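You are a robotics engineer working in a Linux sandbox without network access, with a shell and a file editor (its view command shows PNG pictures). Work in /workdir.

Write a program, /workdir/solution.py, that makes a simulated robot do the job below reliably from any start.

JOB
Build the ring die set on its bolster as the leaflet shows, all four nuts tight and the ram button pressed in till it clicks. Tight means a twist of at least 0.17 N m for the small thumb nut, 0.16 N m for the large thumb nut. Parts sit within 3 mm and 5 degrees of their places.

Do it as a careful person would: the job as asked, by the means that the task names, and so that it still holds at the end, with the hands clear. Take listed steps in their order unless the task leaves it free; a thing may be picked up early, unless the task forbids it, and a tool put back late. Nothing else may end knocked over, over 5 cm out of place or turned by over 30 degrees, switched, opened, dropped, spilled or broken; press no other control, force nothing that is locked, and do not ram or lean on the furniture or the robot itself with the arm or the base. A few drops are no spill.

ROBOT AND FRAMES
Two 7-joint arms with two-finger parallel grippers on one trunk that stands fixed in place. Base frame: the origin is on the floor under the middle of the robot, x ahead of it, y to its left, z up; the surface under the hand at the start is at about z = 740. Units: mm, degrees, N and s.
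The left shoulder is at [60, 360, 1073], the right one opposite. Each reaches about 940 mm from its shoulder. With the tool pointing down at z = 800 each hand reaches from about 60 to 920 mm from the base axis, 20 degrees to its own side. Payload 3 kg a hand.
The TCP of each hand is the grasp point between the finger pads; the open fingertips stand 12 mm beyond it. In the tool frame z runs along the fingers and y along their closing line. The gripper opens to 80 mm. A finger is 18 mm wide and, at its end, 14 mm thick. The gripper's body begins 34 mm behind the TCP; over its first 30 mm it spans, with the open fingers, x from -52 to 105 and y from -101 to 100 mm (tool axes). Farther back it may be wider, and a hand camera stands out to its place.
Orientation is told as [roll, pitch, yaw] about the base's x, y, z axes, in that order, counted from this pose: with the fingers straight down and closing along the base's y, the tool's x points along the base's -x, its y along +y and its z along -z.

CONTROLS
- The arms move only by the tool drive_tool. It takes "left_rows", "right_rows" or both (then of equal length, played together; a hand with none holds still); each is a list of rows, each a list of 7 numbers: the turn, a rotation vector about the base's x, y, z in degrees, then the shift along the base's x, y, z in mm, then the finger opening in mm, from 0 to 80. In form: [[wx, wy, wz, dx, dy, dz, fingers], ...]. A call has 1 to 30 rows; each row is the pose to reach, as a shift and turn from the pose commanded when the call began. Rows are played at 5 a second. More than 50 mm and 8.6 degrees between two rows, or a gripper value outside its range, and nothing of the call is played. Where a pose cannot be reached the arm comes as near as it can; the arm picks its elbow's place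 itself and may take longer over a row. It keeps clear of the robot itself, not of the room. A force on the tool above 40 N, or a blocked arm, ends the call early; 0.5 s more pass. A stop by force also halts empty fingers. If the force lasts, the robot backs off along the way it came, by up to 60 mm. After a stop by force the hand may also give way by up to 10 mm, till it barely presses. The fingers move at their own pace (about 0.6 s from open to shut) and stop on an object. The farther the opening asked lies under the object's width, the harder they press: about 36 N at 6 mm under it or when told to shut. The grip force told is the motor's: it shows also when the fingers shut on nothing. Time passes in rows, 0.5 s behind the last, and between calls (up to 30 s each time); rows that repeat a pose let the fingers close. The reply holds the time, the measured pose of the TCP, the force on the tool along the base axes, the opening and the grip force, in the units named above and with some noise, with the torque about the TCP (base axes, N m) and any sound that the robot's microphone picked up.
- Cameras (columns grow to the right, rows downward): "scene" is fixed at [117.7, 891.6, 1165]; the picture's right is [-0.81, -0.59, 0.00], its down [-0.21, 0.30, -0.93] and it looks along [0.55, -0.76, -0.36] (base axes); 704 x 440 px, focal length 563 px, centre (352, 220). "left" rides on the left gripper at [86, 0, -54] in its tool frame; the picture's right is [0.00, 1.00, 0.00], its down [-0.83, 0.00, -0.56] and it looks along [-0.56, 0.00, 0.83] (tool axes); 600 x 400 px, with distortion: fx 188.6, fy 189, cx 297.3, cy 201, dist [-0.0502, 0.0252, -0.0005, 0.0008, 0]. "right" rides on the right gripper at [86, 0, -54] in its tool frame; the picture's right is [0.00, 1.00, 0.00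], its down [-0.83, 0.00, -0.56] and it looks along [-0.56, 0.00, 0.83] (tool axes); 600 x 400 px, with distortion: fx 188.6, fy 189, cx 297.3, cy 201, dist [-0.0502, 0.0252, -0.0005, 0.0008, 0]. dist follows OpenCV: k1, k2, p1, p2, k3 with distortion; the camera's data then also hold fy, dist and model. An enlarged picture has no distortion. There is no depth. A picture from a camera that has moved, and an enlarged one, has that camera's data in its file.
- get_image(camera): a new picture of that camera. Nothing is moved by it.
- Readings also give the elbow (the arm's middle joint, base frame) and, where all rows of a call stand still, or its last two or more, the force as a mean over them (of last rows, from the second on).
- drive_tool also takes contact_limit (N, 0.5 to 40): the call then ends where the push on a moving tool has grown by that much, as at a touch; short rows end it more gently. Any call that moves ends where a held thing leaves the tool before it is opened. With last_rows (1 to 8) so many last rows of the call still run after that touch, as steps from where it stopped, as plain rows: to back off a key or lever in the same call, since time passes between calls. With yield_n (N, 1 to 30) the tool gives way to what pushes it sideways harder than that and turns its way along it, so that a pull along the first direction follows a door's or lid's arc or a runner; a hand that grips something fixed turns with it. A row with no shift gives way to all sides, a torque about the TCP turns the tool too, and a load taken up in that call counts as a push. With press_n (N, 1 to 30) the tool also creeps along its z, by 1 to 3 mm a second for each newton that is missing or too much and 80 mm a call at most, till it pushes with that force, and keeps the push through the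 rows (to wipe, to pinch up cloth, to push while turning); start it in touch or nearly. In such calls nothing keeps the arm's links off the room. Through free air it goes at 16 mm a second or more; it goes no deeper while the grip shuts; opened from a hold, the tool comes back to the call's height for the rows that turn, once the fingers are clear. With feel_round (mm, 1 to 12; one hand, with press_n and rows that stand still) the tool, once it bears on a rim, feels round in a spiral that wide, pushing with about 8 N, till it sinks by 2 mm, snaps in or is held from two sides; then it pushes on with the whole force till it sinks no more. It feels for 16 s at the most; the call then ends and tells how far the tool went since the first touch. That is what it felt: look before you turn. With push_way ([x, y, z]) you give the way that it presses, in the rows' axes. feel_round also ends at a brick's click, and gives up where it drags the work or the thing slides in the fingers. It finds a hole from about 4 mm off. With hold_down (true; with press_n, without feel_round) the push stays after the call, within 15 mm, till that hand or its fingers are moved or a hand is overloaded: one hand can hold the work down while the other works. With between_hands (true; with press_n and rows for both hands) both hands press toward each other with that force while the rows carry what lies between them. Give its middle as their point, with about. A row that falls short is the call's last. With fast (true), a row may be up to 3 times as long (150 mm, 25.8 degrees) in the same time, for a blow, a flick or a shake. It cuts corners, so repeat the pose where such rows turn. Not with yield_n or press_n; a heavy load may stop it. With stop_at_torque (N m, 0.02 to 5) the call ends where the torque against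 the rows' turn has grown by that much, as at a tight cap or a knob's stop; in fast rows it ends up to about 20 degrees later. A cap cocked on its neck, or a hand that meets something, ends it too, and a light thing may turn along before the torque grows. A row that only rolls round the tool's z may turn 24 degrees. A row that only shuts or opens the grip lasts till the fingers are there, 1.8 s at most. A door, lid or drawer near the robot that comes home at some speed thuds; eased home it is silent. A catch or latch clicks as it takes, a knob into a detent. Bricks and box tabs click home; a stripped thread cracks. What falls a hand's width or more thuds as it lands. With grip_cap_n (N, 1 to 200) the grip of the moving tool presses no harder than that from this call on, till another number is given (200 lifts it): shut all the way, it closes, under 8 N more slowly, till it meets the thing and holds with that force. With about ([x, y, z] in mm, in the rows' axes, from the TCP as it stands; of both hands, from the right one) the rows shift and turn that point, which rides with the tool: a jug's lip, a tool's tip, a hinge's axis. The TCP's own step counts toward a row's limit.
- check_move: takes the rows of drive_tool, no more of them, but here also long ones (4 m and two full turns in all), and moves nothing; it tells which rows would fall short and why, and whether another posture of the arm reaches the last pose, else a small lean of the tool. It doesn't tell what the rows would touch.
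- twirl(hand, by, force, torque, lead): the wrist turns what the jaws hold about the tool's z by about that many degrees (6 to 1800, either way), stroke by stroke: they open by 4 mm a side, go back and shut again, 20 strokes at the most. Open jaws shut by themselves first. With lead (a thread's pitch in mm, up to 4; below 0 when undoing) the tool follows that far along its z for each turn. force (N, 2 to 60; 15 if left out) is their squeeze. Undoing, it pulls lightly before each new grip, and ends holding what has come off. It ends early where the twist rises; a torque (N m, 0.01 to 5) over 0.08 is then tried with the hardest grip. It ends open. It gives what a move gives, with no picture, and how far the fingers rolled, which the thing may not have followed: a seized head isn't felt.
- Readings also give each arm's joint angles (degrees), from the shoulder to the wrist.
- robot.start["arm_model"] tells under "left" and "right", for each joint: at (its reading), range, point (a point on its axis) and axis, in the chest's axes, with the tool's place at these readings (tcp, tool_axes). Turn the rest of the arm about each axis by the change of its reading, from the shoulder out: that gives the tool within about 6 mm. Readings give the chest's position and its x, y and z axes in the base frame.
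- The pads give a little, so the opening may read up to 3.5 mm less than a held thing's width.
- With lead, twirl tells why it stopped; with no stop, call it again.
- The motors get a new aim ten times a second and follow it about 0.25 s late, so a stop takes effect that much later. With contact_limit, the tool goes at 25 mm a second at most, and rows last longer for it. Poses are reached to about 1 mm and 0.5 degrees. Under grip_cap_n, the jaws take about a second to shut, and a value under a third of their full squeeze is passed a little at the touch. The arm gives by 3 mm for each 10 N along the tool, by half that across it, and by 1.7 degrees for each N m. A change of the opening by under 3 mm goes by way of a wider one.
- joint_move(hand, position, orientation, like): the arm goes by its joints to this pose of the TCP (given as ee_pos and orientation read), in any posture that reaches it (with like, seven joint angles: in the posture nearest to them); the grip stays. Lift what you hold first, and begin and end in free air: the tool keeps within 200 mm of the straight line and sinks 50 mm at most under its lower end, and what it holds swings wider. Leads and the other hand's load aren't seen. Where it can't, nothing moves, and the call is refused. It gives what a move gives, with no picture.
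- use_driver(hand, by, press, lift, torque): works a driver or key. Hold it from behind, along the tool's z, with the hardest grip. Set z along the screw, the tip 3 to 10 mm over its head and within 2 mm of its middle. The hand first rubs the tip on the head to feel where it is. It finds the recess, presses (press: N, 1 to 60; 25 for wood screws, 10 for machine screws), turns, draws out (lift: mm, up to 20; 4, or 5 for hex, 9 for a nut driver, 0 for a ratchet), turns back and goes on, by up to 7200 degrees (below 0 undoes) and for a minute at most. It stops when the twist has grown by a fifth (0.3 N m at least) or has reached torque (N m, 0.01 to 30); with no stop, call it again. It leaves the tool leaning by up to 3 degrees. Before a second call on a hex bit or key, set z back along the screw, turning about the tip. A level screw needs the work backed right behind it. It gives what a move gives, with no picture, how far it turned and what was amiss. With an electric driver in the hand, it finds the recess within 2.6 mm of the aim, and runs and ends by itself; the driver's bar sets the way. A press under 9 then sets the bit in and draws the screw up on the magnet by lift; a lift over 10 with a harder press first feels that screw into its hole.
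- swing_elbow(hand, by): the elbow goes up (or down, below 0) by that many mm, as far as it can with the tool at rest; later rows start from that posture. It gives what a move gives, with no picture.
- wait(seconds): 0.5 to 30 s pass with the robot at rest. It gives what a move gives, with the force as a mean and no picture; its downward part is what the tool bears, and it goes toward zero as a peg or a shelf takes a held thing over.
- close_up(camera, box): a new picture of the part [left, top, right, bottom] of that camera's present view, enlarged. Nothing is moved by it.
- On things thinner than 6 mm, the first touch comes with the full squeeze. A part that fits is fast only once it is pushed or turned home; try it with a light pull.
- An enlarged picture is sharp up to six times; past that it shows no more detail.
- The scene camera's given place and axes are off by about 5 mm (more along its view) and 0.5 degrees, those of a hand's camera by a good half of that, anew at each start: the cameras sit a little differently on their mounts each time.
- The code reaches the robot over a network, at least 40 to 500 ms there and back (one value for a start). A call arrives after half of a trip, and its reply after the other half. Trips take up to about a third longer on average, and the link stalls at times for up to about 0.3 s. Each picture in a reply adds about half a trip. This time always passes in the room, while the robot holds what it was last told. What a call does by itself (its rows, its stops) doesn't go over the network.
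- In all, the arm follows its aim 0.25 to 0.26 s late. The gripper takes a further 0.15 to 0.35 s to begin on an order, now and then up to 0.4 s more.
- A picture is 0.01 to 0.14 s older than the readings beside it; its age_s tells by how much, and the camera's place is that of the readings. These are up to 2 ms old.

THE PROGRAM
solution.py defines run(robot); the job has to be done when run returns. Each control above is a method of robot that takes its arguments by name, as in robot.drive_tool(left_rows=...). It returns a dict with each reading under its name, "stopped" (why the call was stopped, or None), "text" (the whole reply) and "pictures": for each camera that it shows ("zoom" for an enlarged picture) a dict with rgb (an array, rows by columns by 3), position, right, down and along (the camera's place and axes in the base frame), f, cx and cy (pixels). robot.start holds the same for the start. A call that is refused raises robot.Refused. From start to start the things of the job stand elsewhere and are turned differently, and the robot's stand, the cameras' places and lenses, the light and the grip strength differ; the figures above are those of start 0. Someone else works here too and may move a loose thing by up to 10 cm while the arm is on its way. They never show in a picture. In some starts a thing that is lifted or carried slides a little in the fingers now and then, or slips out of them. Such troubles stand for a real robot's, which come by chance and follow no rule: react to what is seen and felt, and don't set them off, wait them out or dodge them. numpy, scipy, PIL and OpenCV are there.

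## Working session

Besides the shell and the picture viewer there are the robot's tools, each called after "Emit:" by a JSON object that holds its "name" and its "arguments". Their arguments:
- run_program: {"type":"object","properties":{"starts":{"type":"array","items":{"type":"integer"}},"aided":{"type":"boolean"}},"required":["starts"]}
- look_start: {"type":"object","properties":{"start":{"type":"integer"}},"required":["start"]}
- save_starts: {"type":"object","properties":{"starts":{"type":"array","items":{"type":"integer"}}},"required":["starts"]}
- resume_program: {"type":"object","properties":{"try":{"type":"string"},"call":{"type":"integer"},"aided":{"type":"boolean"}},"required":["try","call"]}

Start 0 reads:
time: 0.0
left_ee_pos: [523.9, 224.7, 1092.1]
left_orientation: [0.0, 0.0, 0.0]
left_ft_force: [-0.2, 0.6, 0.2]
left_moment: [0.03, 0.01, 0.03]
left_finger_gap: 80.1
left_finger_force: 0.1
left_joint angles: [9.8, -12.0, 6.1, 128.9, 1.4, 63.1, 15.1]
left_elbow: [72.0, 348.1, 1400.7]
right_ee_pos: [554.5, -218.8, 1055.0]
right_orientation: [0.0, 0.0, 0.0]
right_ft_force: [-0.1, -0.1, -0.4]
right_moment: [0.02, -0.02, -0.02]
right_finger_gap: 80.0
right_finger_force: 0.1
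right_joint angles: [10.7, -4.7, 5.2, 126.5, 0.5, 58.1, 15.6]
right_elbow: [115.0, -341.8, 1393.2]
chest position: [0.0, -0.1, 1072.8]
chest axes: [[1.0, -0.0004, 0.0], [0.0004, 1.0, 0.0], [0.0, 0.0, 1.0]]
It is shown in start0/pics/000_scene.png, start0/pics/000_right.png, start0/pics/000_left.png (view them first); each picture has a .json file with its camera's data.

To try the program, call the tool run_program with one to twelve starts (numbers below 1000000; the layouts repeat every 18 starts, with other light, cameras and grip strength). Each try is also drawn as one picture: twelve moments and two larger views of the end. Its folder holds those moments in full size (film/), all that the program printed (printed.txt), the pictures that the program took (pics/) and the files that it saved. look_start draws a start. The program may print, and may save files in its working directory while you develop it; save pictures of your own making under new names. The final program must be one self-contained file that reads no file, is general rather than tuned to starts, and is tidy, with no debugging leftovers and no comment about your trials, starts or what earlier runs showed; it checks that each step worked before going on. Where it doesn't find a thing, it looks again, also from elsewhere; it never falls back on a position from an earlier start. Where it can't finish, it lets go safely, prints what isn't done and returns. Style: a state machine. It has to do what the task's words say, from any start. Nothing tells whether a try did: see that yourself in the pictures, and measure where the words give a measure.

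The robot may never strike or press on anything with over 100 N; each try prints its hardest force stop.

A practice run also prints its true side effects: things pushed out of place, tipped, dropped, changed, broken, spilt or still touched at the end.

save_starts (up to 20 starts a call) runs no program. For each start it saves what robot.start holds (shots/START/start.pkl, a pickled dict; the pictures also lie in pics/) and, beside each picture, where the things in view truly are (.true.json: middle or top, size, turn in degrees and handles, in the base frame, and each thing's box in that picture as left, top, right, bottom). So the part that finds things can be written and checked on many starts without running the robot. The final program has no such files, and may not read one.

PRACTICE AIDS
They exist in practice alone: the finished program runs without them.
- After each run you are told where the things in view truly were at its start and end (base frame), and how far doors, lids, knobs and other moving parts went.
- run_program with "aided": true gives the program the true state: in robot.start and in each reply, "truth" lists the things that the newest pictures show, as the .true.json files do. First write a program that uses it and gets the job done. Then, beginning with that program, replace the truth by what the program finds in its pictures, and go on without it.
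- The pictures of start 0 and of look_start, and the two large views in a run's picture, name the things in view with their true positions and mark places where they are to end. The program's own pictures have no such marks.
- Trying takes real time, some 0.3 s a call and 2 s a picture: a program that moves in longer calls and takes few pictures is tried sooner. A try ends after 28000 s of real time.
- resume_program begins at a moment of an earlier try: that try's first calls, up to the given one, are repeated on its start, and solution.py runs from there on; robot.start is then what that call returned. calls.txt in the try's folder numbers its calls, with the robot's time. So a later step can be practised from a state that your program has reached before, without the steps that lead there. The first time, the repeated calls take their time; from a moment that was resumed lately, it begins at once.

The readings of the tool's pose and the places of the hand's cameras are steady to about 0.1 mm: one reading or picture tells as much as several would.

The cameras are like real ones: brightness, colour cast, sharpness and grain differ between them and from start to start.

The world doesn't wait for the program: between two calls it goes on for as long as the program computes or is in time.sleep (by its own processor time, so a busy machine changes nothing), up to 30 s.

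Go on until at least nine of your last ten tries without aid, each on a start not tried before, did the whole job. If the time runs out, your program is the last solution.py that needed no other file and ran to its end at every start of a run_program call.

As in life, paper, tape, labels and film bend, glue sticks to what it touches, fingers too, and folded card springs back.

```bash
cd /workdir; ls -laR . | head -50; for f in start0/pics/*.json; do echo $f; cat $f; echo; done; nproc; free -g; python3 -c "import cv2, scipy, numpy; print(cv2.__version__, scipy.__version__, numpy.__version__)"; python3 --version
```

```text
.:
total 16
drwxr-xr-x  4 agent agent 4096 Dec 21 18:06 .
drwxr-xr-x 22 root  root  4096 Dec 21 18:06 ..
drwxr-xr-x  2 agent agent 4096 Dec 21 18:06 pics
drwxr-xr-x  3 agent agent 4096 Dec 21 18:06 start0

./pics:
total 8
drwxr-xr-x 2 agent agent 4096 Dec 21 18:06 .
drwxr-xr-x 4 agent agent 4096 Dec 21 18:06 ..

./start0:
total 12
drwxr-xr-x 3 agent agent 4096 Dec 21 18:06 .
drwxr-xr-x 4 agent agent 4096 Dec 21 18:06 ..
drwxr-xr-x 2 agent agent 4096 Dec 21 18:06 pics

./start0/pics:
total 1060
drwxr-xr-x 2 agent agent   4096 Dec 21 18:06 .
drwxr-xr-x 3 agent agent   4096 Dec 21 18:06 ..
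-rw-r--r-- 1 agent agent    273 Jan  1  1970 000_left.json
-rw-r--r-- 1 agent agent 308109 Jan  1  1970 000_left.png
-rw-r--r-- 1 agent agent    272 Jan  1  1970 000_right.json
-rw-r--r-- 1 agent agent 319483 Jan  1  1970 000_right.png
-rw-r--r-- 1 agent agent    197 Jan  1  1970 000_scene.json
-rw-r--r-- 1 agent agent 433871 Jan  1  1970 000_scene.png
start0/pics/000_left.json
{"position": [438.3, 224.5, 1146.6], "right": [0.0007, 1.0, -0.0013], "down": [0.8258, 0.0001, 0.5639], "along": [0.5639, -0.0015, -0.8258], "f": 188.6, "cx": 297.3, "cy": 201.0, "fy": 189.0, "dist": [-0.0502, 0.0252, -0.0005, 0.0008, 0], "model": "radial", "age_s": 0.079}
start0/pics/000_right.json
{"position": [468.4, -219.1, 1108.5], "right": [0.0009, 1.0, -0.001], "down": [0.826, -0.0002, 0.5637], "along": [0.5637, -0.0013, -0.826], "f": 188.6, "cx": 297.3, "cy": 201.0, "fy": 189.0, "dist": [-0.0502, 0.0252, -0.0005, 0.0008, 0], "model": "radial", "age_s": 0.088}
start0/pics/000_scene.json
{"position": [117.7, 891.6, 1165.0], "right": [-0.8108, -0.5853, 0.0], "down": [-0.2132, 0.2953, -0.9313], "along": [0.5451, -0.7551, -0.3642], "f": 562.6, "cx": 352.0, "cy": 220.0, "age_s": 0.085}
2
               total        used        free      shared  buff/cache   available
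Mem:               3           0           3           0           0           3
Swap:              0           0           0
4.12.0 1.16.1 2.3.5
Python 3.13.15
```

View /workdir/start0/pics/000_scene.png

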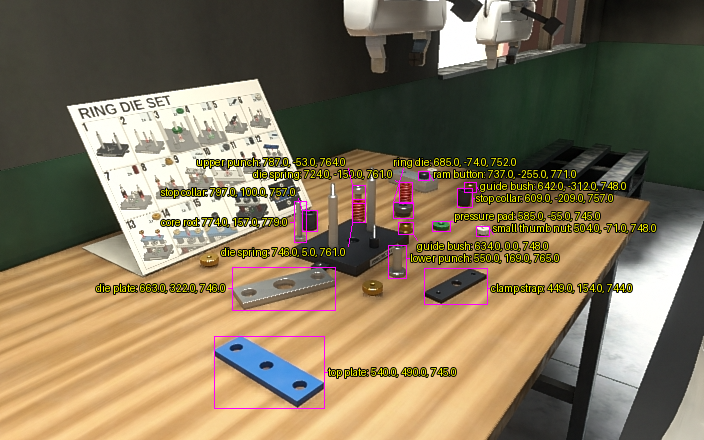

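View /workdir/start0/pics/000_right.png

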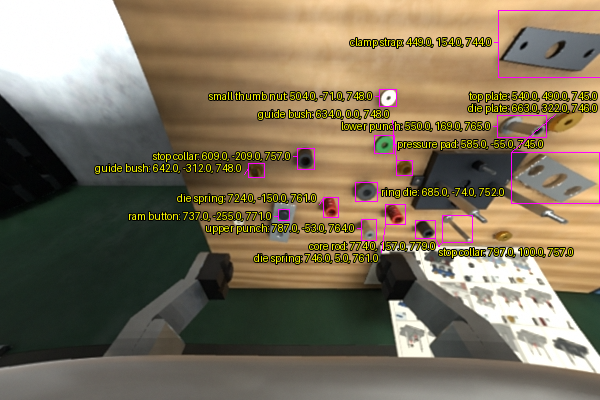

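View /workdir/start0/pics/000_left.png

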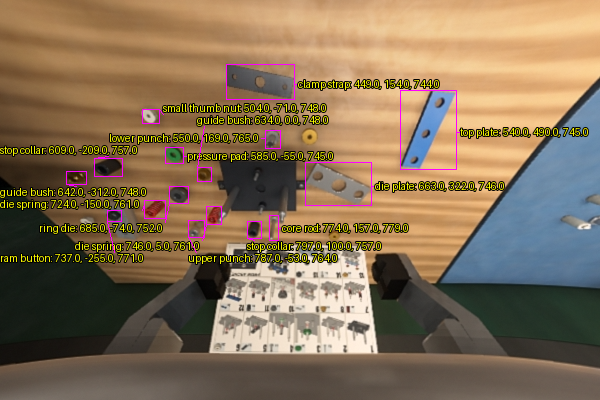

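Emit:
{"name": "save_starts", "arguments": {"starts": [0,1,2,3,4,5,6,7,8,9,10,11,12,13,14,15,16,17]}}

```text
shots/0: start.pkl, pics/000_scene.true.json, pics/000_right.true.json, pics/000_left.true.json
shots/1: start.pkl, pics/000_scene.true.json, pics/000_right.true.json, pics/000_left.true.json
shots/2: start.pkl, pics/000_scene.true.json, pics/000_right.true.json, pics/000_left.true.json
shots/3: start.pkl, pics/000_scene.true.json, pics/000_right.true.json, pics/000_left.true.json
shots/4: start.pkl, pics/000_scene.true.json, pics/000_right.true.json, pics/000_left.true.json
shots/5: start.pkl, pics/000_scene.true.json, pics/000_right.true.json, pics/000_left.true.json
shots/6: start.pkl, pics/000_scene.true.json, pics/000_right.true.json, pics/000_left.true.json
shots/7: start.pkl, pics/000_scene.true.json, pics/000_right.true.json, pics/000_left.true.json
shots/8: start.pkl, pics/000_scene.true.json, pics/000_right.true.json, pics/000_left.true.json
shots/9: start.pkl, pics/000_scene.true.json, pics/000_right.true.json, pics/000_left.true.json
shots/10: start.pkl, pics/000_scene.true.json, pics/000_right.true.json, pics/000_left.true.json
shots/11: start.pkl, pics/000_scene.true.json, pics/000_right.true.json, pics/000_left.true.json
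shots/12: start.pkl, pics/000_scene.true.json, pics/000_right.true.json, pics/000_left.true.json
shots/13: start.pkl, pics/000_scene.true.json, pics/000_right.true.json, pics/000_left.true.json
shots/14: start.pkl, pics/000_scene.true.json, pics/000_right.true.json, pics/000_left.true.json
shots/15: start.pkl, pics/000_scene.true.json, pics/000_right.true.json, pics/000_left.true.json
shots/16: start.pkl, pics/000_scene.true.json, pics/000_right.true.json, pics/000_left.true.json
shots/17: start.pkl, pics/000_scene.true.json, pics/000_right.true.json, pics/000_left.true.json
```

```bash
cd /workdir; ls shots/0 shots/0/pics; cat shots/0/pics/000_scene.true.json; echo; cat shots/0/pics/000_left.true.json; echo; python3 -c "
import pickle
d=pickle.load(open('shots/0/start.pkl','rb'))
for k,v in d.items():
    if k=='pictures':
        for c,p in v.items(): print(c,{a:(b.shape if hasattr(b,'shape') else b) for a,b in p.items()})
    else: print(k,repr(v))
"
```

```text
shots/0:
pics
start.pkl

shots/0/pics:
000_left.json
000_left.png
000_left.true.json
000_right.json
000_right.png
000_right.true.json
000_scene.json
000_scene.png
000_scene.true.json
{"time_s": 0.0, "things": [{"name": "core rod", "centre": [774.0, 157.0, 779.0], "size": [22.0, 21.0, 79.0], "yaw": 131.0, "tilt": 0, "foot_top_z": [740.0, 819.0], "box": [294, 201, 306, 242]}, {"name": "pressure pad", "centre": [585.0, -55.0, 745.0], "size": [34.0, 34.0, 10.0], "yaw": -176.0, "tilt": 0, "foot_top_z": [740.0, 750.0], "box": [432, 221, 450, 231]}, {"name": "lower punch", "centre": [550.0, 169.0, 765.0], "size": [30.0, 30.0, 50.0], "yaw": 115.0, "tilt": 0, "foot_top_z": [740.0, 790.0], "box": [388, 245, 406, 278]}, {"name": "clamp strap", "centre": [449.0, 154.0, 744.0], "size": [34.0, 120.0, 8.0], "yaw": -10.0, "tilt":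 0, "foot_top_z": [740.0, 748.0], "box": [424, 268, 487, 304]}, {"name": "die spring", "centre": [724.0, -150.0, 761.0], "size": [28.0, 28.0, 42.0], "yaw": 67.0, "tilt": 0, "foot_top_z": [740.0, 782.0], "box": [399, 182, 412, 203]}, {"name": "guide bush", "centre": [642.0, -312.0, 748.0], "size": [30.0, 30.0, 17.0], "yaw": -84.0, "tilt": 0, "foot_top_z": [740.0, 757.0], "box": [464, 182, 476, 192]}, {"name": "stop collar", "centre": [797.0, 100.0, 757.0], "size": [30.0, 30.0, 35.0], "yaw": -147.0, "tilt": 0, "foot_top_z": [740.0, 775.0], "box": [302, 210, 317, 231]}, {"name": "die spring", "centre": [746.0, 5.0, 761.0], "size": [28.0, 28.0, 42.0], "yaw": 35.0, "tilt": 0, "foot_top_z": [740.0, 782.0], "box": [352, 199, 365, 222]}, {"name": "guide bush", "centre": [634.0, 0.0, 748.0], "size": [30.0, 30.0, 17.0], "yaw": 70.0, "tilt": 0, "foot_top_z": [740.0, 757.0], "box": [398, 222, 413, 234]}, {"name": "stop collar", "centre": [609.0, -209.0, 757.0], "size": [30.0, 30.0, 35.0], "yaw": 107.0, "tilt": 0, "foot_top_z": [740.0, 775.0], "box": [457, 188, 472, 207]}, {"name": "die plate", "centre": [663.0, 322.0, 746.0], "size": [152.0, 54.0, 12.0], "yaw": 65.0, "tilt": 0, "foot_top_z": [740.0, 752.0], "box": [232, 267, 335, 310]}, {"name": "ring die", "centre": [685.0, -74.0, 752.0], "size": [42.0, 41.0, 24.0], "yaw": 17.0, "tilt": 0, "foot_top_z": [740.0, 763.0], "box": [393, 202, 413, 218]}, {"name": "top plate", "centre": [540.0, 490.0, 745.0], "size": [152.0, 44.0, 10.0], "yaw": -5.0, "tilt": 0, "foot_top_z": [740.0, 750.0], "box": [214, 336, 324, 408]}, {"name": "upper punch", "centre": [787.0, -53.0, 764.0], "size": [28.0, 28.0, 49.0], "yaw": -87.0, "tilt": 0, "foot_top_z": [740.0, 789.0], "box": [352, 185, 365, 203]}, {"name": "ram button", "centre": [737.0, -255.0, 771.0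], "size": [26.0, 25.0, 21.0], "yaw": 169.0, "tilt": 0, "foot_top_z": [760.0, 781.0], "box": [418, 171, 429, 180]}, {"name": "small thumb nut", "centre": [504.0, -71.0, 748.0], "size": [25.0, 25.0, 15.0], "yaw": 63.0, "tilt": 0, "foot_top_z": [740.0, 755.0], "box": [476, 226, 489, 236]}]}
{"time_s": 0.0, "things": [{"name": "core rod", "centre": [774.0, 157.0, 779.0], "size": [22.0, 21.0, 79.0], "yaw": 131.0, "tilt": 0, "foot_top_z": [740.0, 819.0], "box": [269, 215, 278, 240]}, {"name": "pressure pad", "centre": [585.0, -55.0, 745.0], "size": [34.0, 34.0, 10.0], "yaw": -176.0, "tilt": 0, "foot_top_z": [740.0, 750.0], "box": [165, 147, 183, 163]}, {"name": "lower punch", "centre": [550.0, 169.0, 765.0], "size": [30.0, 30.0, 50.0], "yaw": 115.0, "tilt": 0, "foot_top_z": [740.0, 790.0], "box": [265, 130, 280, 148]}, {"name": "clamp strap", "centre": [449.0, 154.0, 744.0], "size": [34.0, 120.0, 8.0], "yaw": -10.0, "tilt": 0, "foot_top_z": [740.0, 748.0], "box": [226, 64, 294, 99]}, {"name": "die spring", "centre": [724.0, -150.0, 761.0], "size": [28.0, 28.0, 42.0], "yaw": 67.0, "tilt": 0, "foot_top_z": [740.0, 782.0], "box": [144, 200, 165, 218]}, {"name": "guide bush", "centre": [642.0, -312.0, 748.0], "size": [30.0, 30.0, 17.0], "yaw": -84.0, "tilt": 0, "foot_top_z": [740.0, 757.0], "box": [66, 171, 86, 184]}, {"name": "stop collar", "centre": [797.0, 100.0, 757.0], "size": [30.0, 30.0, 35.0], "yaw": -147.0, "tilt": 0, "foot_top_z": [740.0, 775.0], "box": [247, 221, 261, 238]}, {"name": "die spring", "centre": [746.0, 5.0, 761.0], "size": [28.0, 28.0, 42.0], "yaw": 35.0, "tilt": 0, "foot_top_z": [740.0, 782.0], "box": [206, 206, 221, 224]}, {"name": "guide bush", "centre": [634.0, 0.0, 748.0], "size": [30.0, 30.0, 17.0], "yaw": 70.0, "tilt": 0, "foot_top_z": [740.0, 757.0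], "box": [197, 167, 211, 181]}, {"name": "stop collar", "centre": [609.0, -209.0, 757.0], "size": [30.0, 30.0, 35.0], "yaw": 107.0, "tilt": 0, "foot_top_z": [740.0, 775.0], "box": [94, 158, 122, 176]}, {"name": "die plate", "centre": [663.0, 322.0, 746.0], "size": [152.0, 54.0, 12.0], "yaw": 65.0, "tilt": 0, "foot_top_z": [740.0, 752.0], "box": [305, 162, 371, 205]}, {"name": "ring die", "centre": [685.0, -74.0, 752.0], "size": [42.0, 41.0, 24.0], "yaw": 17.0, "tilt": 0, "foot_top_z": [740.0, 763.0], "box": [169, 186, 188, 203]}, {"name": "top plate", "centre": [540.0, 490.0, 745.0], "size": [152.0, 44.0, 10.0], "yaw": -5.0, "tilt": 0, "foot_top_z": [740.0, 750.0], "box": [400, 90, 456, 169]}, {"name": "upper punch", "centre": [787.0, -53.0, 764.0], "size": [28.0, 28.0, 49.0], "yaw": -87.0, "tilt": 0, "foot_top_z": [740.0, 789.0], "box": [188, 220, 204, 237]}, {"name": "ram button", "centre": [737.0, -255.0, 771.0], "size": [26.0, 25.0, 21.0], "yaw": 169.0, "tilt": 0, "foot_top_z": [760.0, 781.0], "box": [107, 210, 121, 221]}, {"name": "small thumb nut", "centre": [504.0, -71.0, 748.0], "size": [25.0, 25.0, 15.0], "yaw": 63.0, "tilt": 0, "foot_top_z": [740.0, 755.0], "box": [142, 109, 159, 123]}]}
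stopped None
text 'time: 0.0\nleft_ee_pos: [523.9, 224.7, 1092.1]\nleft_orientation: [0.0, 0.0, 0.0]\nleft_ft_force: [-0.2, 0.6, 0.2]\nleft_moment: [0.03, 0.01, 0.03]\nleft_finger_gap: 80.1\nleft_finger_force: 0.1\nleft_joint angles: [9.8, -12.0, 6.1, 128.9, 1.4, 63.1, 15.1]\nleft_elbow: [72.0, 348.1, 1400.7]\nright_ee_pos: [554.5, -218.8, 1055.0]\nright_orientation: [0.0, 0.0, 0.0]\nright_ft_force: [-0.1, -0.1, -0.4]\nright_moment: [0.02, -0.02, -0.02]\nright_finger_gap: 80.0\nright_finger_force: 0.1\nright_joint angles: [10.7, -4.7, 5.2, 126.5, 0.5, 58.1, 15.6]\nright_elbow: [115.0, -341.8, 1393.2]\nchest position: [0.0, -0.1, 1072.8]\nchest axes: [[1.0, -0.0004, 0.0], [0.0004, 1.0, 0.0], [0.0, 0.0, 1.0]]'
time 0.0
left_ee_pos [523.9, 224.7, 1092.1]
left_orientation [0.0, 0.0, 0.0]
left_ft_force [-0.2, 0.6, 0.2]
left_moment [0.03, 0.01, 0.03]
left_finger_gap 80.1
left_finger_force 0.1
left_joint angles [9.8, -12.0, 6.1, 128.9, 1.4, 63.1, 15.1]
left_elbow [72.0, 348.1, 1400.7]
right_ee_pos [554.5, -218.8, 1055.0]
right_orientation [0.0, 0.0, 0.0]
right_ft_force [-0.1, -0.1, -0.4]
right_moment [0.02, -0.02, -0.02]
right_finger_gap 80.0
right_finger_force 0.1
right_joint angles [10.7, -4.7, 5.2, 126.5, 0.5, 58.1, 15.6]
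right_elbow [115.0, -341.8, 1393.2]
chest position [0.0, -0.1, 1072.8]
chest axes [[1.0, -0.0004, 0.0], [0.0004, 1.0, 0.0], [0.0, 0.0, 1.0]]
scene {'position': (3,), 'right': (3,), 'down': (3,), 'along': (3,), 'f': 562.6, 'cx': 352.0, 'cy': 220.0, 'age_s': 0.085, 'rgb': (440, 704, 3)}
right {'position': (3,), 'right': (3,), 'down': (3,), 'along': (3,), 'f': 188.6, 'cx': 297.3, 'cy': 201.0, 'fy': 189.0, 'dist': (5,), 'model': 'radial', 'age_s': 0.088, 'rgb': (400, 600, 3)}
left {'position': (3,), 'right': (3,), 'down': (3,), 'along': (3,), 'f': 188.6, 'cx': 297.3, 'cy': 201.0, 'fy': 189.0, 'dist': (5,), 'model': 'radial', 'age_s': 0.079, 'rgb': (400, 600, 3)}
arm_model {'left': {'at': [9.82, -12.02, 6.1, 128.86, 1.42, 63.11, 15.13], 'range': [[-164.0, 164.0], [-99.0, 99.0], [-164.0, 164.0], [6.0, 174.0], [-164.0, 164.0], [-33.0, 179.0], [-209.0, 119.0]], 'point': [[60.0, 360.0, 0.0], [60.0, 360.0, 0.0], [-4.9, 371.2, 309.1], [72.7, 348.9, 326.2], [438.7, 247.7, 226.0], [438.7, 247.7, 226.0], [523.7, 224.7, 119.0]], 'axis': [[0.0, 0.0, -1.0], [0.1706, 0.9853, 0.0], [0.2053, -0.0355, -0.9781], [0.2721, 0.962, 0.0221], [-0.8608, 0.2331, 0.4524], [0.2613, 0.9653, 0.0], [0.0, 0.0, 1.0]], 'slides': [False, False, False, False, False, False, False], 'tcp': [523.7, 224.7, 19.0], 'tool_axes': [[-1.0, 0.0003, 0.0], [0.0003, 1.0, 0.0], [0.0, 0.0, -1.0]]}, 'right': {'at': [10.72, -4.65, 5.15, 126.5, 0.49, 58.13, 15.61], 'range': [[-164.0, 164.0], [-99.0, 99.0], [-164.0, 164.0], [6.0, 174.0], [-164.0, 164.0], [-33.0, 179.0], [-209.0, 119.0]], 'point': [[60.0, -360.0, 0.0], [60.0, -360.0, 0.0], [34.8, -364.8, 315.0], [113.9, -342.3, 321.6], [469.8, -242.2, 189.0], [469.8, -242.2, 189.0], [554.5, -218.5, 82.0]], 'axis': [[0.0, 0.0, 1.0], [-0.186, 0.9825, 0.0], [-0.0797, -0.0151, 0.9967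], [-0.2732, 0.9619, -0.0073], [0.818, 0.2283, -0.528], [-0.2688, 0.9632, 0.0], [0.0001, 0.0, -1.0]], 'slides': [False, False, False, False, False, False, False], 'tcp': [554.6, -218.5, -18.0], 'tool_axes': [[-1.0, 0.0003, -0.0001], [0.0003, 1.0, 0.0], [0.0001, 0.0, -1.0]]}}
```

```bash
cd /workdir; python3 -c "
from PIL import Image
ims=[Image.open(f'shots/{i}/pics/000_scene.png') for i in range(18)]
for k in range(2):
    W=Image.new('RGB',(704*3,440*3))
    for j in range(9): W.paste(ims[k*9+j],((j%3)*704,(j//3)*440))
    W.save(f'pics/scenes{k}.png')
"
cat > solution.py <<'E'
import numpy as np
from PIL import Image
def run(robot):
    for i,box in enumerate([[60,70,340,280],[60,70,200,175],[160,70,300,175],[90,140,230,245],[190,130,330,235],[110,190,250,285]]):
        r=robot.close_up(camera="scene",box=box)
        print(r["text"]); print({k:(v if k!='rgb' else v.shape) for k,v in r["pictures"]["zoom"].items()})
    r=robot.close_up(camera="scene",box=[290,170,430,290])
    r=robot.close_up(camera="left",box=[200,230,390,360])
    r=robot.close_up(camera="left",box=[200,130,320,240])
    print({k:(v if k!='rgb' else v.shape) for k,v in r["pictures"]["zoom"].items()})
E
```

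```text
(no output)
```

View /workdir/pics/scenes0.png

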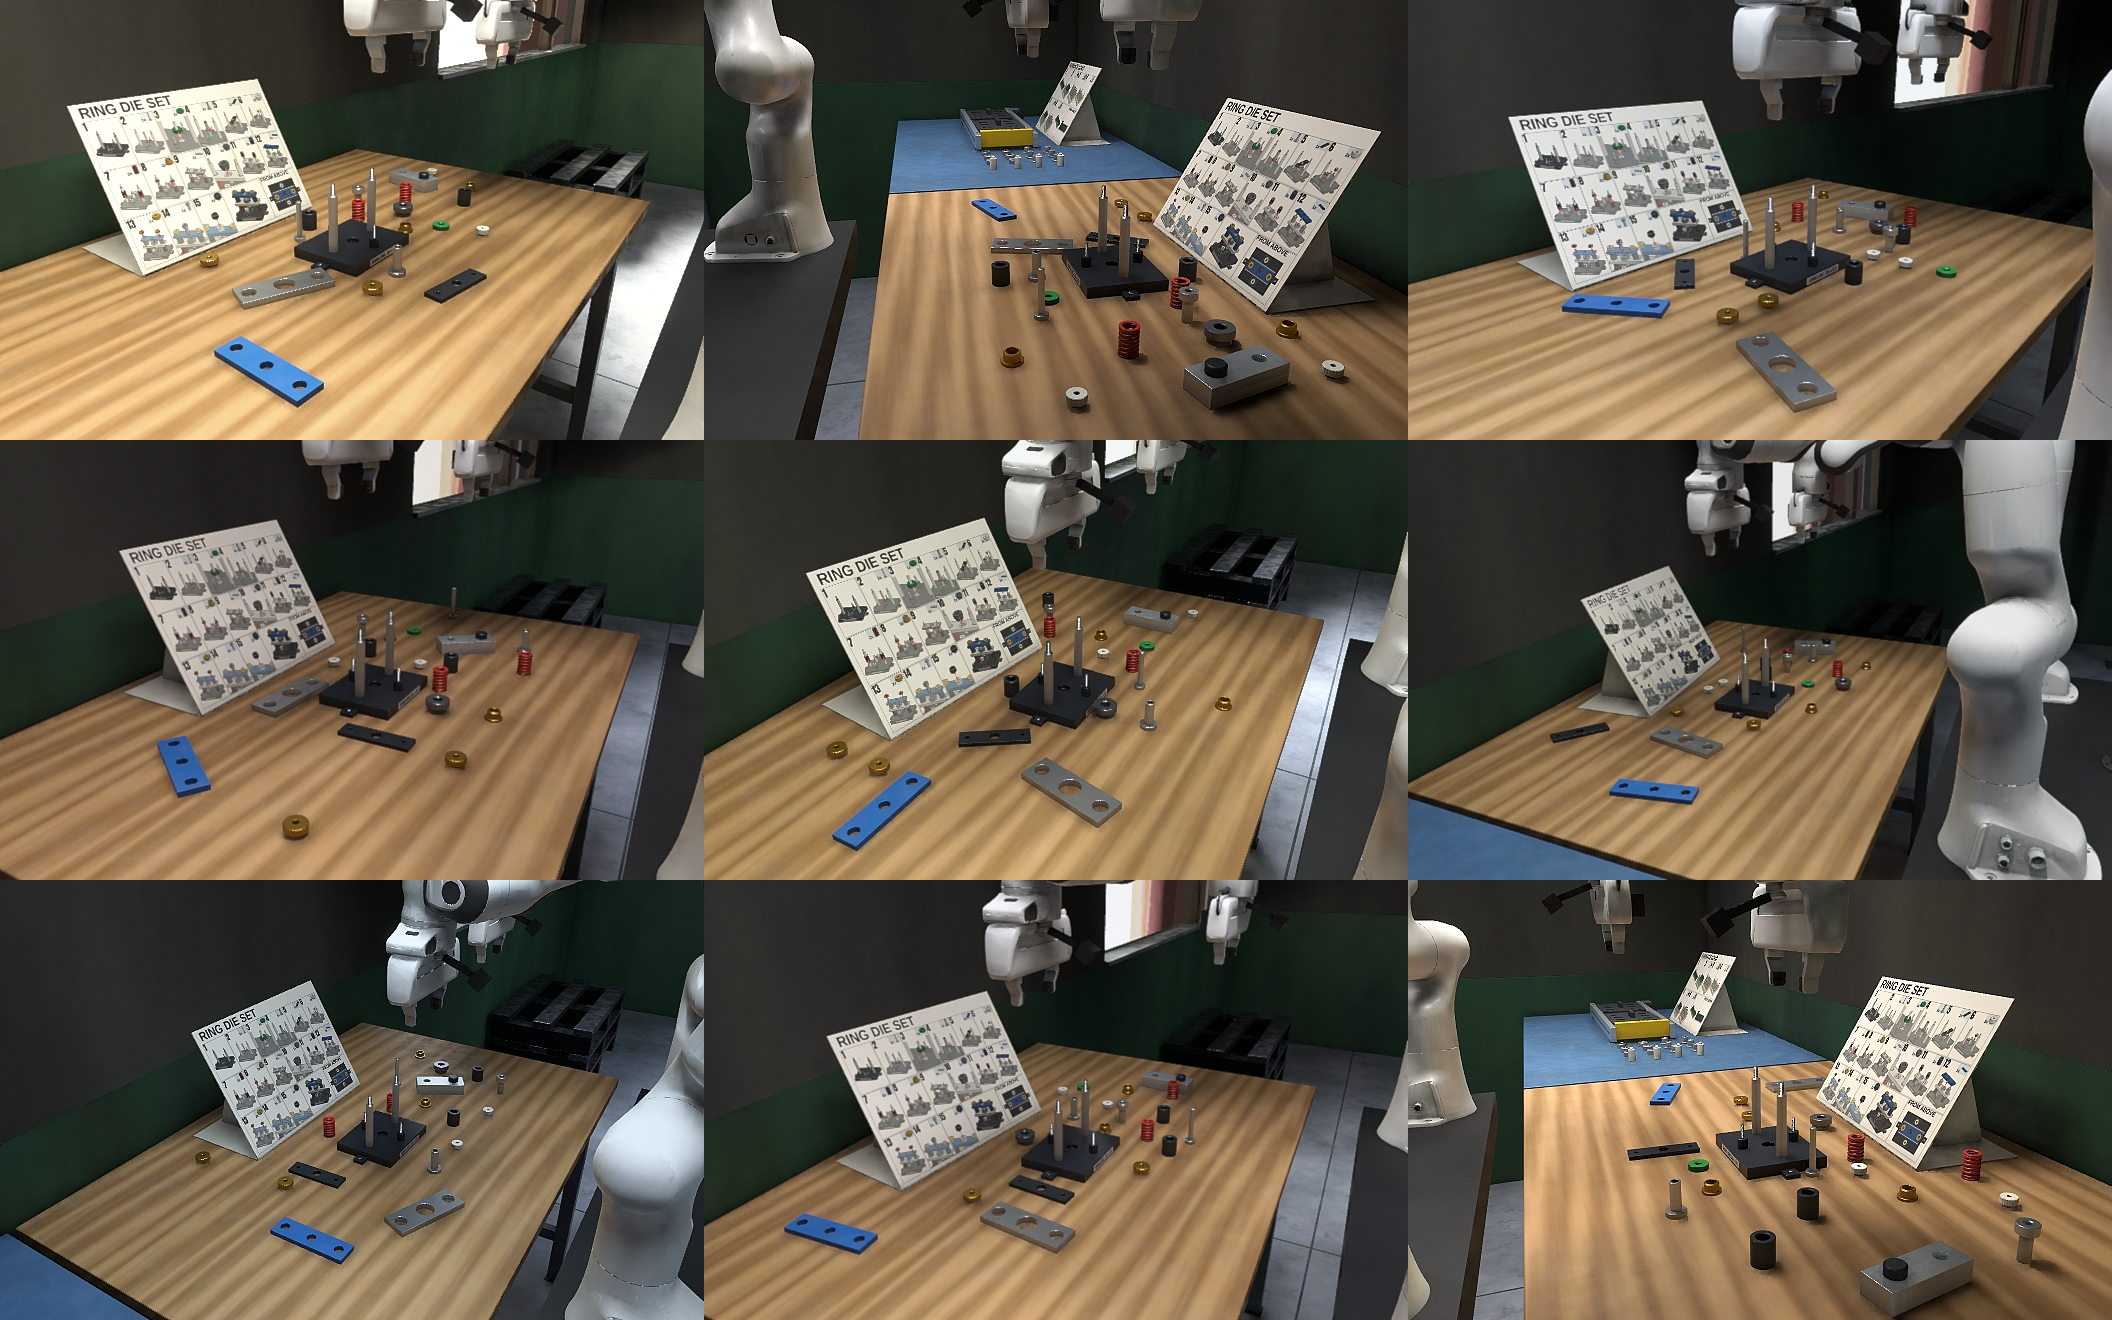

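Emit:
{"name": "run_program", "arguments": {"starts": [0], "aided": true}}

```text
start 0: the program ran to its end; ended at 1 s after 9 calls; force stops 0; side effects: none; picture: runs/002_start0/film.png
truly, at the start (base frame, mm): core rod middle [774.0, 157.0, 779.0], turned 131.0 degrees; pressure pad middle [585.0, -55.0, 745.0], turned -176.0 degrees; lower punch middle [550.0, 169.0, 765.0], turned 115.0 degrees; clamp strap middle [449.0, 154.0, 744.0], turned -10.0 degrees; die spring middle [724.0, -150.0, 761.0], turned 67.0 degrees; guide bush middle [642.0, -312.0, 748.0], turned -84.0 degrees; stop collar middle [797.0, 100.0, 757.0], turned -147.0 degrees; die spring middle [746.0, 5.0, 761.0], turned 35.0 degrees; guide bush middle [634.0, 0.0, 748.0], turned 70.0 degrees; stop collar middle [609.0, -209.0, 757.0], turned 107.0 degrees; die plate middle [663.0, 322.0, 746.0], turned 65.0 degrees; ring die middle [685.0, -74.0, 752.0], turned 17.0 degrees; top plate middle [540.0, 490.0, 745.0], turned -5.0 degrees; upper punch middle [787.0, -53.0, 764.0], turned -87.0 degrees; ram button middle [737.0, -255.0, 771.0], turned 169.0 degrees; small thumb nut middle [504.0, -71.0, 748.0], turned 63.0 degrees
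truly, at the end (base frame, mm): core rod middle [774.0, 157.0, 779.0], turned 131.0 degrees; pressure pad middle [585.0, -55.0, 745.0], turned -176.0 degrees; lower punch middle [550.0, 169.0, 765.0], turned 115.0 degrees; clamp strap middle [449.0, 154.0, 744.0], turned -10.0 degrees; die spring middle [724.0, -150.0, 761.0], turned 67.0 degrees; guide bush middle [642.0, -312.0, 748.0], turned -84.0 degrees; stop collar middle [797.0, 100.0, 757.0], turned -147.0 degrees; die spring middle [746.0, 5.0, 761.0], turned 35.0 degrees; guide bush middle [634.0, 0.0, 748.0], turned 70.0 degrees; stop collar middle [609.0, -209.0, 757.0], turned 107.0 degrees; die plate middle [663.0, 322.0, 746.0], turned 65.0 degrees; ring die middle [685.0, -74.0, 752.0], turned 17.0 degrees; top plate middle [540.0, 490.0, 745.0], turned -5.0 degrees; upper punch middle [787.0, -53.0, 764.0], turned -87.0 degrees; ram button middle [737.0, -255.0, 771.0], turned 169.0 degrees; small thumb nut middle [504.0, -71.0, 748.0], turned 63.0 degrees
2.10 times; it has an f, cx and cy of its own
{'position': array([ 117.7,  891.6, 1165. ]), 'right': array([-0.8108, -0.5853,  0.    ]), 'down': array([-0.2132,  0.2953, -0.9313]), 'along': array([ 0.5451, -0.7551, -0.3642]), 'f': 1178.8, 'cx': 670.5, 'cy': 314.3, 'age_s': 0.075, 'rgb': (440, 704, 3)}
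4.19 times; it has an f, cx and cy of its own
{'position': array([ 117.7,  891.6, 1165. ]), 'right': array([-0.8108, -0.5853,  0.    ]), 'down': array([-0.2132,  0.2953, -0.9313]), 'along': array([ 0.5451, -0.7551, -0.3642]), 'f': 2357.6, 'cx': 1282.3, 'cy': 628.6, 'age_s': 0.096, 'rgb': (440, 704, 3)}
4.19 times; it has an f, cx and cy of its own
{'position': array([ 117.7,  891.6, 1165. ]), 'right': array([-0.8108, -0.5853,  0.    ]), 'down': array([-0.2132,  0.2953, -0.9313]), 'along': array([ 0.5451, -0.7551, -0.3642]), 'f': 2357.6, 'cx': 863.2, 'cy': 628.6, 'age_s': 0.073, 'rgb': (440, 704, 3)}
4.19 times; it has an f, cx and cy of its own
{'position': array([ 117.7,  891.6, 1165. ]), 'right': array([-0.8108, -0.5853,  0.    ]), 'down': array([-0.2132,  0.2953, -0.9313]), 'along': array([ 0.5451, -0.7551, -0.3642]), 'f': 2357.6, 'cx': 1156.6, 'cy': 335.2, 'age_s': 0.083, 'rgb': (440, 704, 3)}
4.19 times; it has an f, cx and cy of its own
{'position': array([ 117.7,  891.6, 1165. ]), 'right': array([-0.8108, -0.5853,  0.    ]), 'down': array([-0.2132,  0.2953, -0.9313]), 'along': array([ 0.5451, -0.7551, -0.3642]), 'f': 2357.6, 'cx': 737.5, 'cy': 377.1, 'age_s': 0.07, 'rgb': (440, 704, 3)}
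4.63 times; it has an f, cx and cy of its own
{'position': array([ 117.7,  891.6, 1165. ]), 'right': array([-0.8108, -0.5853,  0.    ]), 'down': array([-0.2132,  0.2953, -0.9313]), 'along': array([ 0.5451, -0.7551, -0.3642]), 'f': 2605.8, 'cx': 1148.6, 'cy': 138.9, 'age_s': 0.091, 'rgb': (440, 704, 3)}
{'position': array([ 438.2,  224.8, 1146.6]), 'right': array([ 7.0e-04,  1.0e+00, -1.3e-03]), 'down': array([8.258e-01, 2.000e-04, 5.639e-01]), 'along': array([ 0.5639, -0.0015, -0.8258]), 'f': 668.7, 'cx': 434.9, 'cy': 255.4, 'age_s': 0.076, 'rgb': (396, 600, 3)}
```

```bash
cd /workdir; ls -R runs | head -60; cat runs/002_start0/calls.txt
```

```text
runs:
002_start0

runs/002_start0:
calls.txt
film
film.png
pics
printed.txt
solution.py

runs/002_start0/film:
00_0s.png
01_0s.png
02_0s.png
03_0s.png
04_0s.png
05_0s.png
06_1s.png
07_1s.png
08_1s.png
09_1s.png
10_1s.png
11_1s.png

runs/002_start0/pics:
000_left.json
000_left.png
000_right.json
000_right.png
000_scene.json
000_scene.png
001_zoom.json
001_zoom.png
002_zoom.json
002_zoom.png
003_zoom.json
003_zoom.png
004_zoom.json
004_zoom.png
005_zoom.json
005_zoom.png
006_zoom.json
006_zoom.png
007_zoom.json
007_zoom.png
008_zoom.json
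008_zoom.png
009_zoom.json
009_zoom.png
1 0.1 s close_up
2 0.2 s close_up
3 0.3 s close_up
4 0.4 s close_up
5 0.6 s close_up
6 0.7 s close_up
7 0.8 s close_up
8 1.1 s close_up
9 1.2 s close_up
```

View /workdir/runs/002_start0/pics/001_zoom.png

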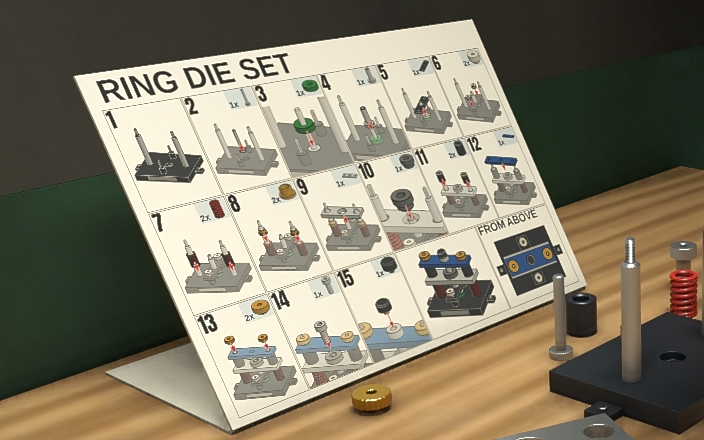

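View /workdir/runs/002_start0/pics/007_zoom.png

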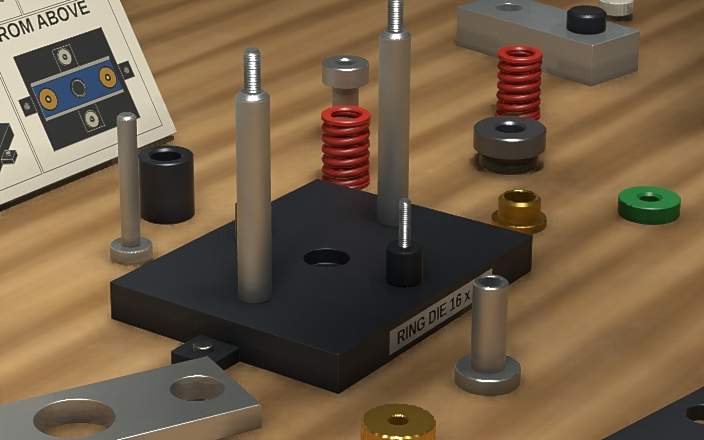

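View /workdir/runs/002_start0/pics/008_zoom.png

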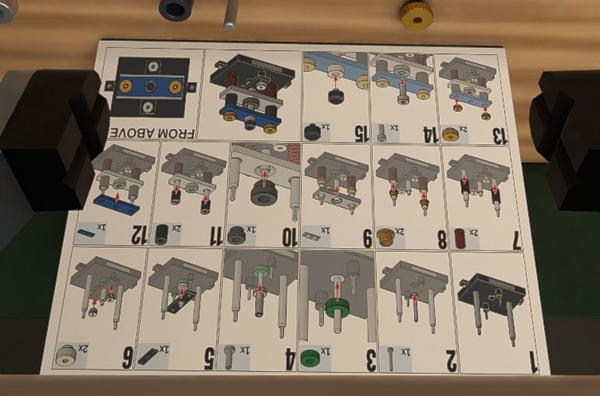

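View /workdir/runs/002_start0/pics/009_zoom.png

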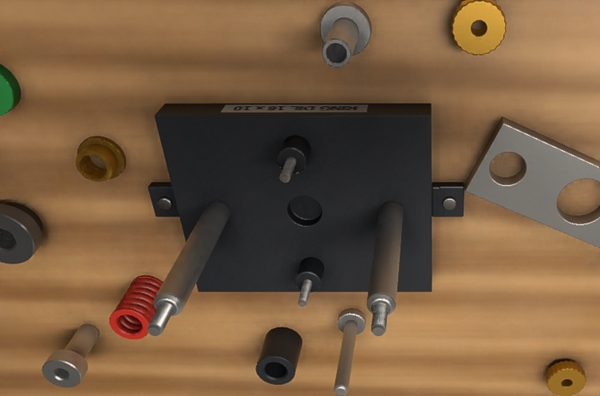

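```bash
cd /workdir; cat > solution.py <<'E'
import numpy as np
from PIL import Image
def run(robot):
    r=robot.joint_move(hand="left",position=[790,170,1010],orientation=[0,10,0])
    print(r["text"])
    r=robot.get_image(camera="left")
    print(r["text"]); print(r.get("truth"))
    r=robot.joint_move(hand="left",position=[820,170,1030],orientation=[0,-15,0])
    r=robot.get_image(camera="left")
    r=robot.joint_move(hand="left",position=[840,170,1000],orientation=[0,-25,0])
    r=robot.get_image(camera="left")
E
```

```text
(no output)
```

Emit:
{"name": "run_program", "arguments": {"starts": [0], "aided": true}}

```text
start 0: the program ran to its end; ended at 7 s after 6 calls; force stops 0; side effects: none; picture: runs/003_start0/film.png
truly, at the start (base frame, mm): core rod middle [774.0, 157.0, 779.0], turned 131.0 degrees; pressure pad middle [585.0, -55.0, 745.0], turned -176.0 degrees; lower punch middle [550.0, 169.0, 765.0], turned 115.0 degrees; clamp strap middle [449.0, 154.0, 744.0], turned -10.0 degrees; die spring middle [724.0, -150.0, 761.0], turned 67.0 degrees; guide bush middle [642.0, -312.0, 748.0], turned -84.0 degrees; stop collar middle [797.0, 100.0, 757.0], turned -147.0 degrees; die spring middle [746.0, 5.0, 761.0], turned 35.0 degrees; guide bush middle [634.0, 0.0, 748.0], turned 70.0 degrees; stop collar middle [609.0, -209.0, 757.0], turned 107.0 degrees; die plate middle [663.0, 322.0, 746.0], turned 65.0 degrees; ring die middle [685.0, -74.0, 752.0], turned 17.0 degrees; top plate middle [540.0, 490.0, 745.0], turned -5.0 degrees; upper punch middle [787.0, -53.0, 764.0], turned -87.0 degrees; ram button middle [737.0, -255.0, 771.0], turned 169.0 degrees; small thumb nut middle [504.0, -71.0, 748.0], turned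 63.0 degrees
truly, at the end (base frame, mm): core rod middle [774.0, 157.0, 779.0], turned 131.0 degrees; pressure pad middle [585.0, -55.0, 745.0], turned -176.0 degrees; lower punch middle [550.0, 169.0, 765.0], turned 115.0 degrees; clamp strap middle [449.0, 154.0, 744.0], turned -10.0 degrees; die spring middle [724.0, -150.0, 761.0], turned 67.0 degrees; guide bush middle [642.0, -312.0, 748.0], turned -84.0 degrees; stop collar middle [797.0, 100.0, 757.0], turned -147.0 degrees; die spring middle [746.0, 5.0, 761.0], turned 35.0 degrees; guide bush middle [634.0, 0.0, 748.0], turned 70.0 degrees; stop collar middle [609.0, -209.0, 757.0], turned 107.0 degrees; die plate middle [663.0, 322.0, 746.0], turned 65.0 degrees; ring die middle [685.0, -74.0, 752.0], turned 17.0 degrees; top plate middle [540.0, 490.0, 745.0], turned -5.0 degrees; upper punch middle [787.0, -53.0, 764.0], turned -87.0 degrees; ram button middle [737.0, -255.0, 771.0], turned 169.0 degrees; small thumb nut middle [504.0, -71.0, 748.0], turned 63.0 degrees
.0]
right_finger_gap: 80.0
right_finger_force: 0.0
right_joint angles: [10.7, -4.7, 5.2, 126.5, 0.5, 58.1, 15.6]
right_elbow: [115.0, -341.8, 1393.2]
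chest position: [0.0, -0.1, 1072.8]
chest axes: [[1.0, 0.0, 0.0], [0.0, 1.0, 0.0], [0.0, 0.0, 1.0]]
taken
[{'name': 'core rod', 'centre': [774.0, 157.0, 779.0], 'size': [22.0, 21.0, 79.0], 'yaw': 131.0, 'tilt': 0, 'foot_top_z': [740.0, 819.0]}, {'name': 'pressure pad', 'centre': [585.0, -55.0, 745.0], 'size': [34.0, 34.0, 10.0], 'yaw': -176.0, 'tilt': 0, 'foot_top_z': [740.0, 750.0]}, {'name': 'lower punch', 'centre': [550.0, 169.0, 765.0], 'size': [30.0, 30.0, 50.0], 'yaw': 115.0, 'tilt': 0, 'foot_top_z': [740.0, 790.0]}, {'name': 'clamp strap', 'centre': [449.0, 154.0, 744.0], 'size': [34.0, 120.0, 8.0], 'yaw': -10.0, 'tilt': 0, 'foot_top_z': [740.0, 748.0]}, {'name': 'die spring', 'centre': [724.0, -150.0, 761.0], 'size': [28.0, 28.0, 42.0], 'yaw': 67.0, 'tilt': 0, 'foot_top_z': [740.0, 782.0]}, {'name': 'guide bush', 'centre': [642.0, -312.0, 748.0], 'size': [30.0, 30.0, 17.0], 'yaw': -84.0, 'tilt': 0, 'foot_top_z': [740.0, 757.0]}, {'name': 'stop collar', 'centre': [797.0, 100.0, 757.0], 'size': [30.0, 30.0, 35.0], 'yaw': -147.0, 'tilt': 0, 'foot_top_z': [740.0, 775.0]}, {'name': 'die spring', 'centre': [746.0, 5.0, 761.0], 'size': [28.0, 28.0, 42.0], 'yaw': 35.0, 'tilt': 0, 'foot_top_z': [740.0, 782.0]}, {'name': 'guide bush', 'centre': [634.0, 0.0, 748.0], 'size': [30.0, 30.0, 17.0], 'yaw': 70.0, 'tilt': 0, 'foot_top_z': [740.0, 757.0]}, {'name': 'stop collar', 'centre': [609.0, -209.0, 757.0], 'size': [30.0, 30.0, 35.0], 'yaw': 107.0, 'tilt': 0, 'foot_top_z': [740.0, 775.0]}, {'name': 'die plate', 'centre': [663.0, 322.0, 746.0], 'size': [152.0, 54.0, 12.0], 'yaw': 65.0, 'tilt': 0, 'foot_top_z': [740.0, 752.0]}, {'name': 'ring die', 'centre': [685.0, -74.0, 752.0], 'size': [42.0, 41.0, 24.0], 'yaw': 17.0, 'tilt': 0, 'foot_top_z': [740.0, 763.0]}, {'name': 'top plate',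 'centre': [540.0, 490.0, 745.0], 'size': [152.0, 44.0, 10.0], 'yaw': -5.0, 'tilt': 0, 'foot_top_z': [740.0, 750.0]}, {'name': 'upper punch', 'centre': [787.0, -53.0, 764.0], 'size': [28.0, 28.0, 49.0], 'yaw': -87.0, 'tilt': 0, 'foot_top_z': [740.0, 789.0]}, {'name': 'ram button', 'centre': [737.0, -255.0, 771.0], 'size': [26.0, 25.0, 21.0], 'yaw': 169.0, 'tilt': 0, 'foot_top_z': [760.0, 781.0]}, {'name': 'small thumb nut', 'centre': [504.0, -71.0, 748.0], 'size': [25.0, 25.0, 15.0], 'yaw': 63.0, 'tilt': 0, 'foot_top_z': [740.0, 755.0]}]
```

```bash
cd /workdir; ls runs/003_start0/pics; cat > mont.py <<'E'
import sys
from PIL import Image
def mont(files,out,cols=3,scale=1.0):
    ims=[Image.open(f).convert('RGB') for f in files]
    w=max(i.width for i in ims);h=max(i.height for i in ims)
    rows=(len(ims)+cols-1)//cols
    W=Image.new('RGB',(w*cols,h*rows))
    for j,i in enumerate(ims): W.paste(i,((j%cols)*w,(j//cols)*h))
    if scale!=1: W=W.resize((int(W.width*scale),int(W.height*scale)),Image.LANCZOS)
    W.save(out)
if __name__=='__main__':
    mont(sys.argv[4:],sys.argv[1],int(sys.argv[2]),float(sys.argv[3]))
E
python3 mont.py pics/m.png 3 1 runs/003_start0/pics/00[1-9]*.png; head -30 runs/003_start0/printed.txt
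```

```text
000_left.json
000_left.png
000_right.json
000_right.png
000_scene.json
000_scene.png
002_left.json
002_left.png
005_left.json
005_left.png
007_left.json
007_left.png
time: 3.8
left_ee_pos: [790.6, 169.6, 1009.9]
left_orientation: [0.0, 9.8, -0.1]
left_ft_force: [-0.7, 0.3, 1.1]
left_moment: [0.0, -0.04, 0.02]
left_finger_gap: 80.1
left_finger_force: 0.1
left_joint angles: [13.9, 62.0, -0.1, 28.3, 2.4, 99.2, 14.0]
left_elbow: [369.8, 283.4, 1148.6]
right_ee_pos: [554.4, -218.6, 1055.1]
right_orientation: [0.0, 0.0, 0.0]
right_ft_force: [0.2, 0.3, 0.9]
right_moment: [0.01, -0.04, 0.0]
right_finger_gap: 80.0
right_finger_force: 0.0
right_joint angles: [10.7, -4.7, 5.2, 126.5, 0.5, 58.1, 15.6]
right_elbow: [115.0, -341.8, 1393.2]
chest position: [0.0, -0.1, 1072.8]
chest axes: [[1.0, 0.0, 0.0], [0.0, 1.0, 0.0], [0.0, 0.0, 1.0]]
taken
[{'name': 'core rod', 'centre': [774.0, 157.0, 779.0], 'size': [22.0, 21.0, 79.0], 'yaw': 131.0, 'tilt': 0, 'foot_top_z': [740.0, 819.0]}, {'name': 'pressure pad', 'centre': [585.0, -55.0, 745.0], 'size': [34.0, 34.0, 10.0], 'yaw': -176.0, 'tilt': 0, 'foot_top_z': [740.0, 750.0]}, {'name': 'lower punch', 'centre': [550.0, 169.0, 765.0], 'size': [30.0, 30.0, 50.0], 'yaw': 115.0, 'tilt': 0, 'foot_top_z': [740.0, 790.0]}, {'name': 'clamp strap', 'centre': [449.0, 154.0, 744.0], 'size': [34.0, 120.0, 8.0], 'yaw': -10.0, 'tilt': 0, 'foot_top_z': [740.0, 748.0]}, {'name': 'die spring', 'centre': [724.0, -150.0, 761.0], 'size': [28.0, 28.0, 42.0], 'yaw': 67.0, 'tilt': 0, 'foot_top_z': [740.0, 782.0]}, {'name': 'guide bush', 'centre': [642.0, -312.0, 748.0], 'size': [30.0, 30.0, 17.0], 'yaw': -84.0, 'tilt': 0, 'foot_top_z': [740.0, 757.0]}, {'name': 'stop collar', 'centre': [797.0, 100.0, 757.0], 'size': [30.0, 30.0, 35.0], 'yaw': -147.0, 'tilt':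 0, 'foot_top_z': [740.0, 775.0]}, {'name': 'die spring', 'centre': [746.0, 5.0, 761.0], 'size': [28.0, 28.0, 42.0], 'yaw': 35.0, 'tilt': 0, 'foot_top_z': [740.0, 782.0]}, {'name': 'guide bush', 'centre': [634.0, 0.0, 748.0], 'size': [30.0, 30.0, 17.0], 'yaw': 70.0, 'tilt': 0, 'foot_top_z': [740.0, 757.0]}, {'name': 'stop collar', 'centre': [609.0, -209.0, 757.0], 'size': [30.0, 30.0, 35.0], 'yaw': 107.0, 'tilt': 0, 'foot_top_z': [740.0, 775.0]}, {'name': 'die plate', 'centre': [663.0, 322.0, 746.0], 'size': [152.0, 54.0, 12.0], 'yaw': 65.0, 'tilt': 0, 'foot_top_z': [740.0, 752.0]}, {'name': 'ring die', 'centre': [685.0, -74.0, 752.0], 'size': [42.0, 41.0, 24.0], 'yaw': 17.0, 'tilt': 0, 'foot_top_z': [740.0, 763.0]}, {'name': 'top plate', 'centre': [540.0, 490.0, 745.0], 'size': [152.0, 44.0, 10.0], 'yaw': -5.0, 'tilt': 0, 'foot_top_z': [740.0, 750.0]}, {'name': 'upper punch', 'centre': [787.0, -53.0, 764.0], 'size': [28.0, 28.0, 49.0], 'yaw': -87.0, 'tilt': 0, 'foot_top_z': [740.0, 789.0]}, {'name': 'ram button', 'centre': [737.0, -255.0, 771.0], 'size': [26.0, 25.0, 21.0], 'yaw': 169.0, 'tilt': 0, 'foot_top_z': [760.0, 781.0]}, {'name': 'small thumb nut', 'centre': [504.0, -71.0, 748.0], 'size': [25.0, 25.0, 15.0], 'yaw': 63.0, 'tilt': 0, 'foot_top_z': [740.0, 755.0]}]
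```

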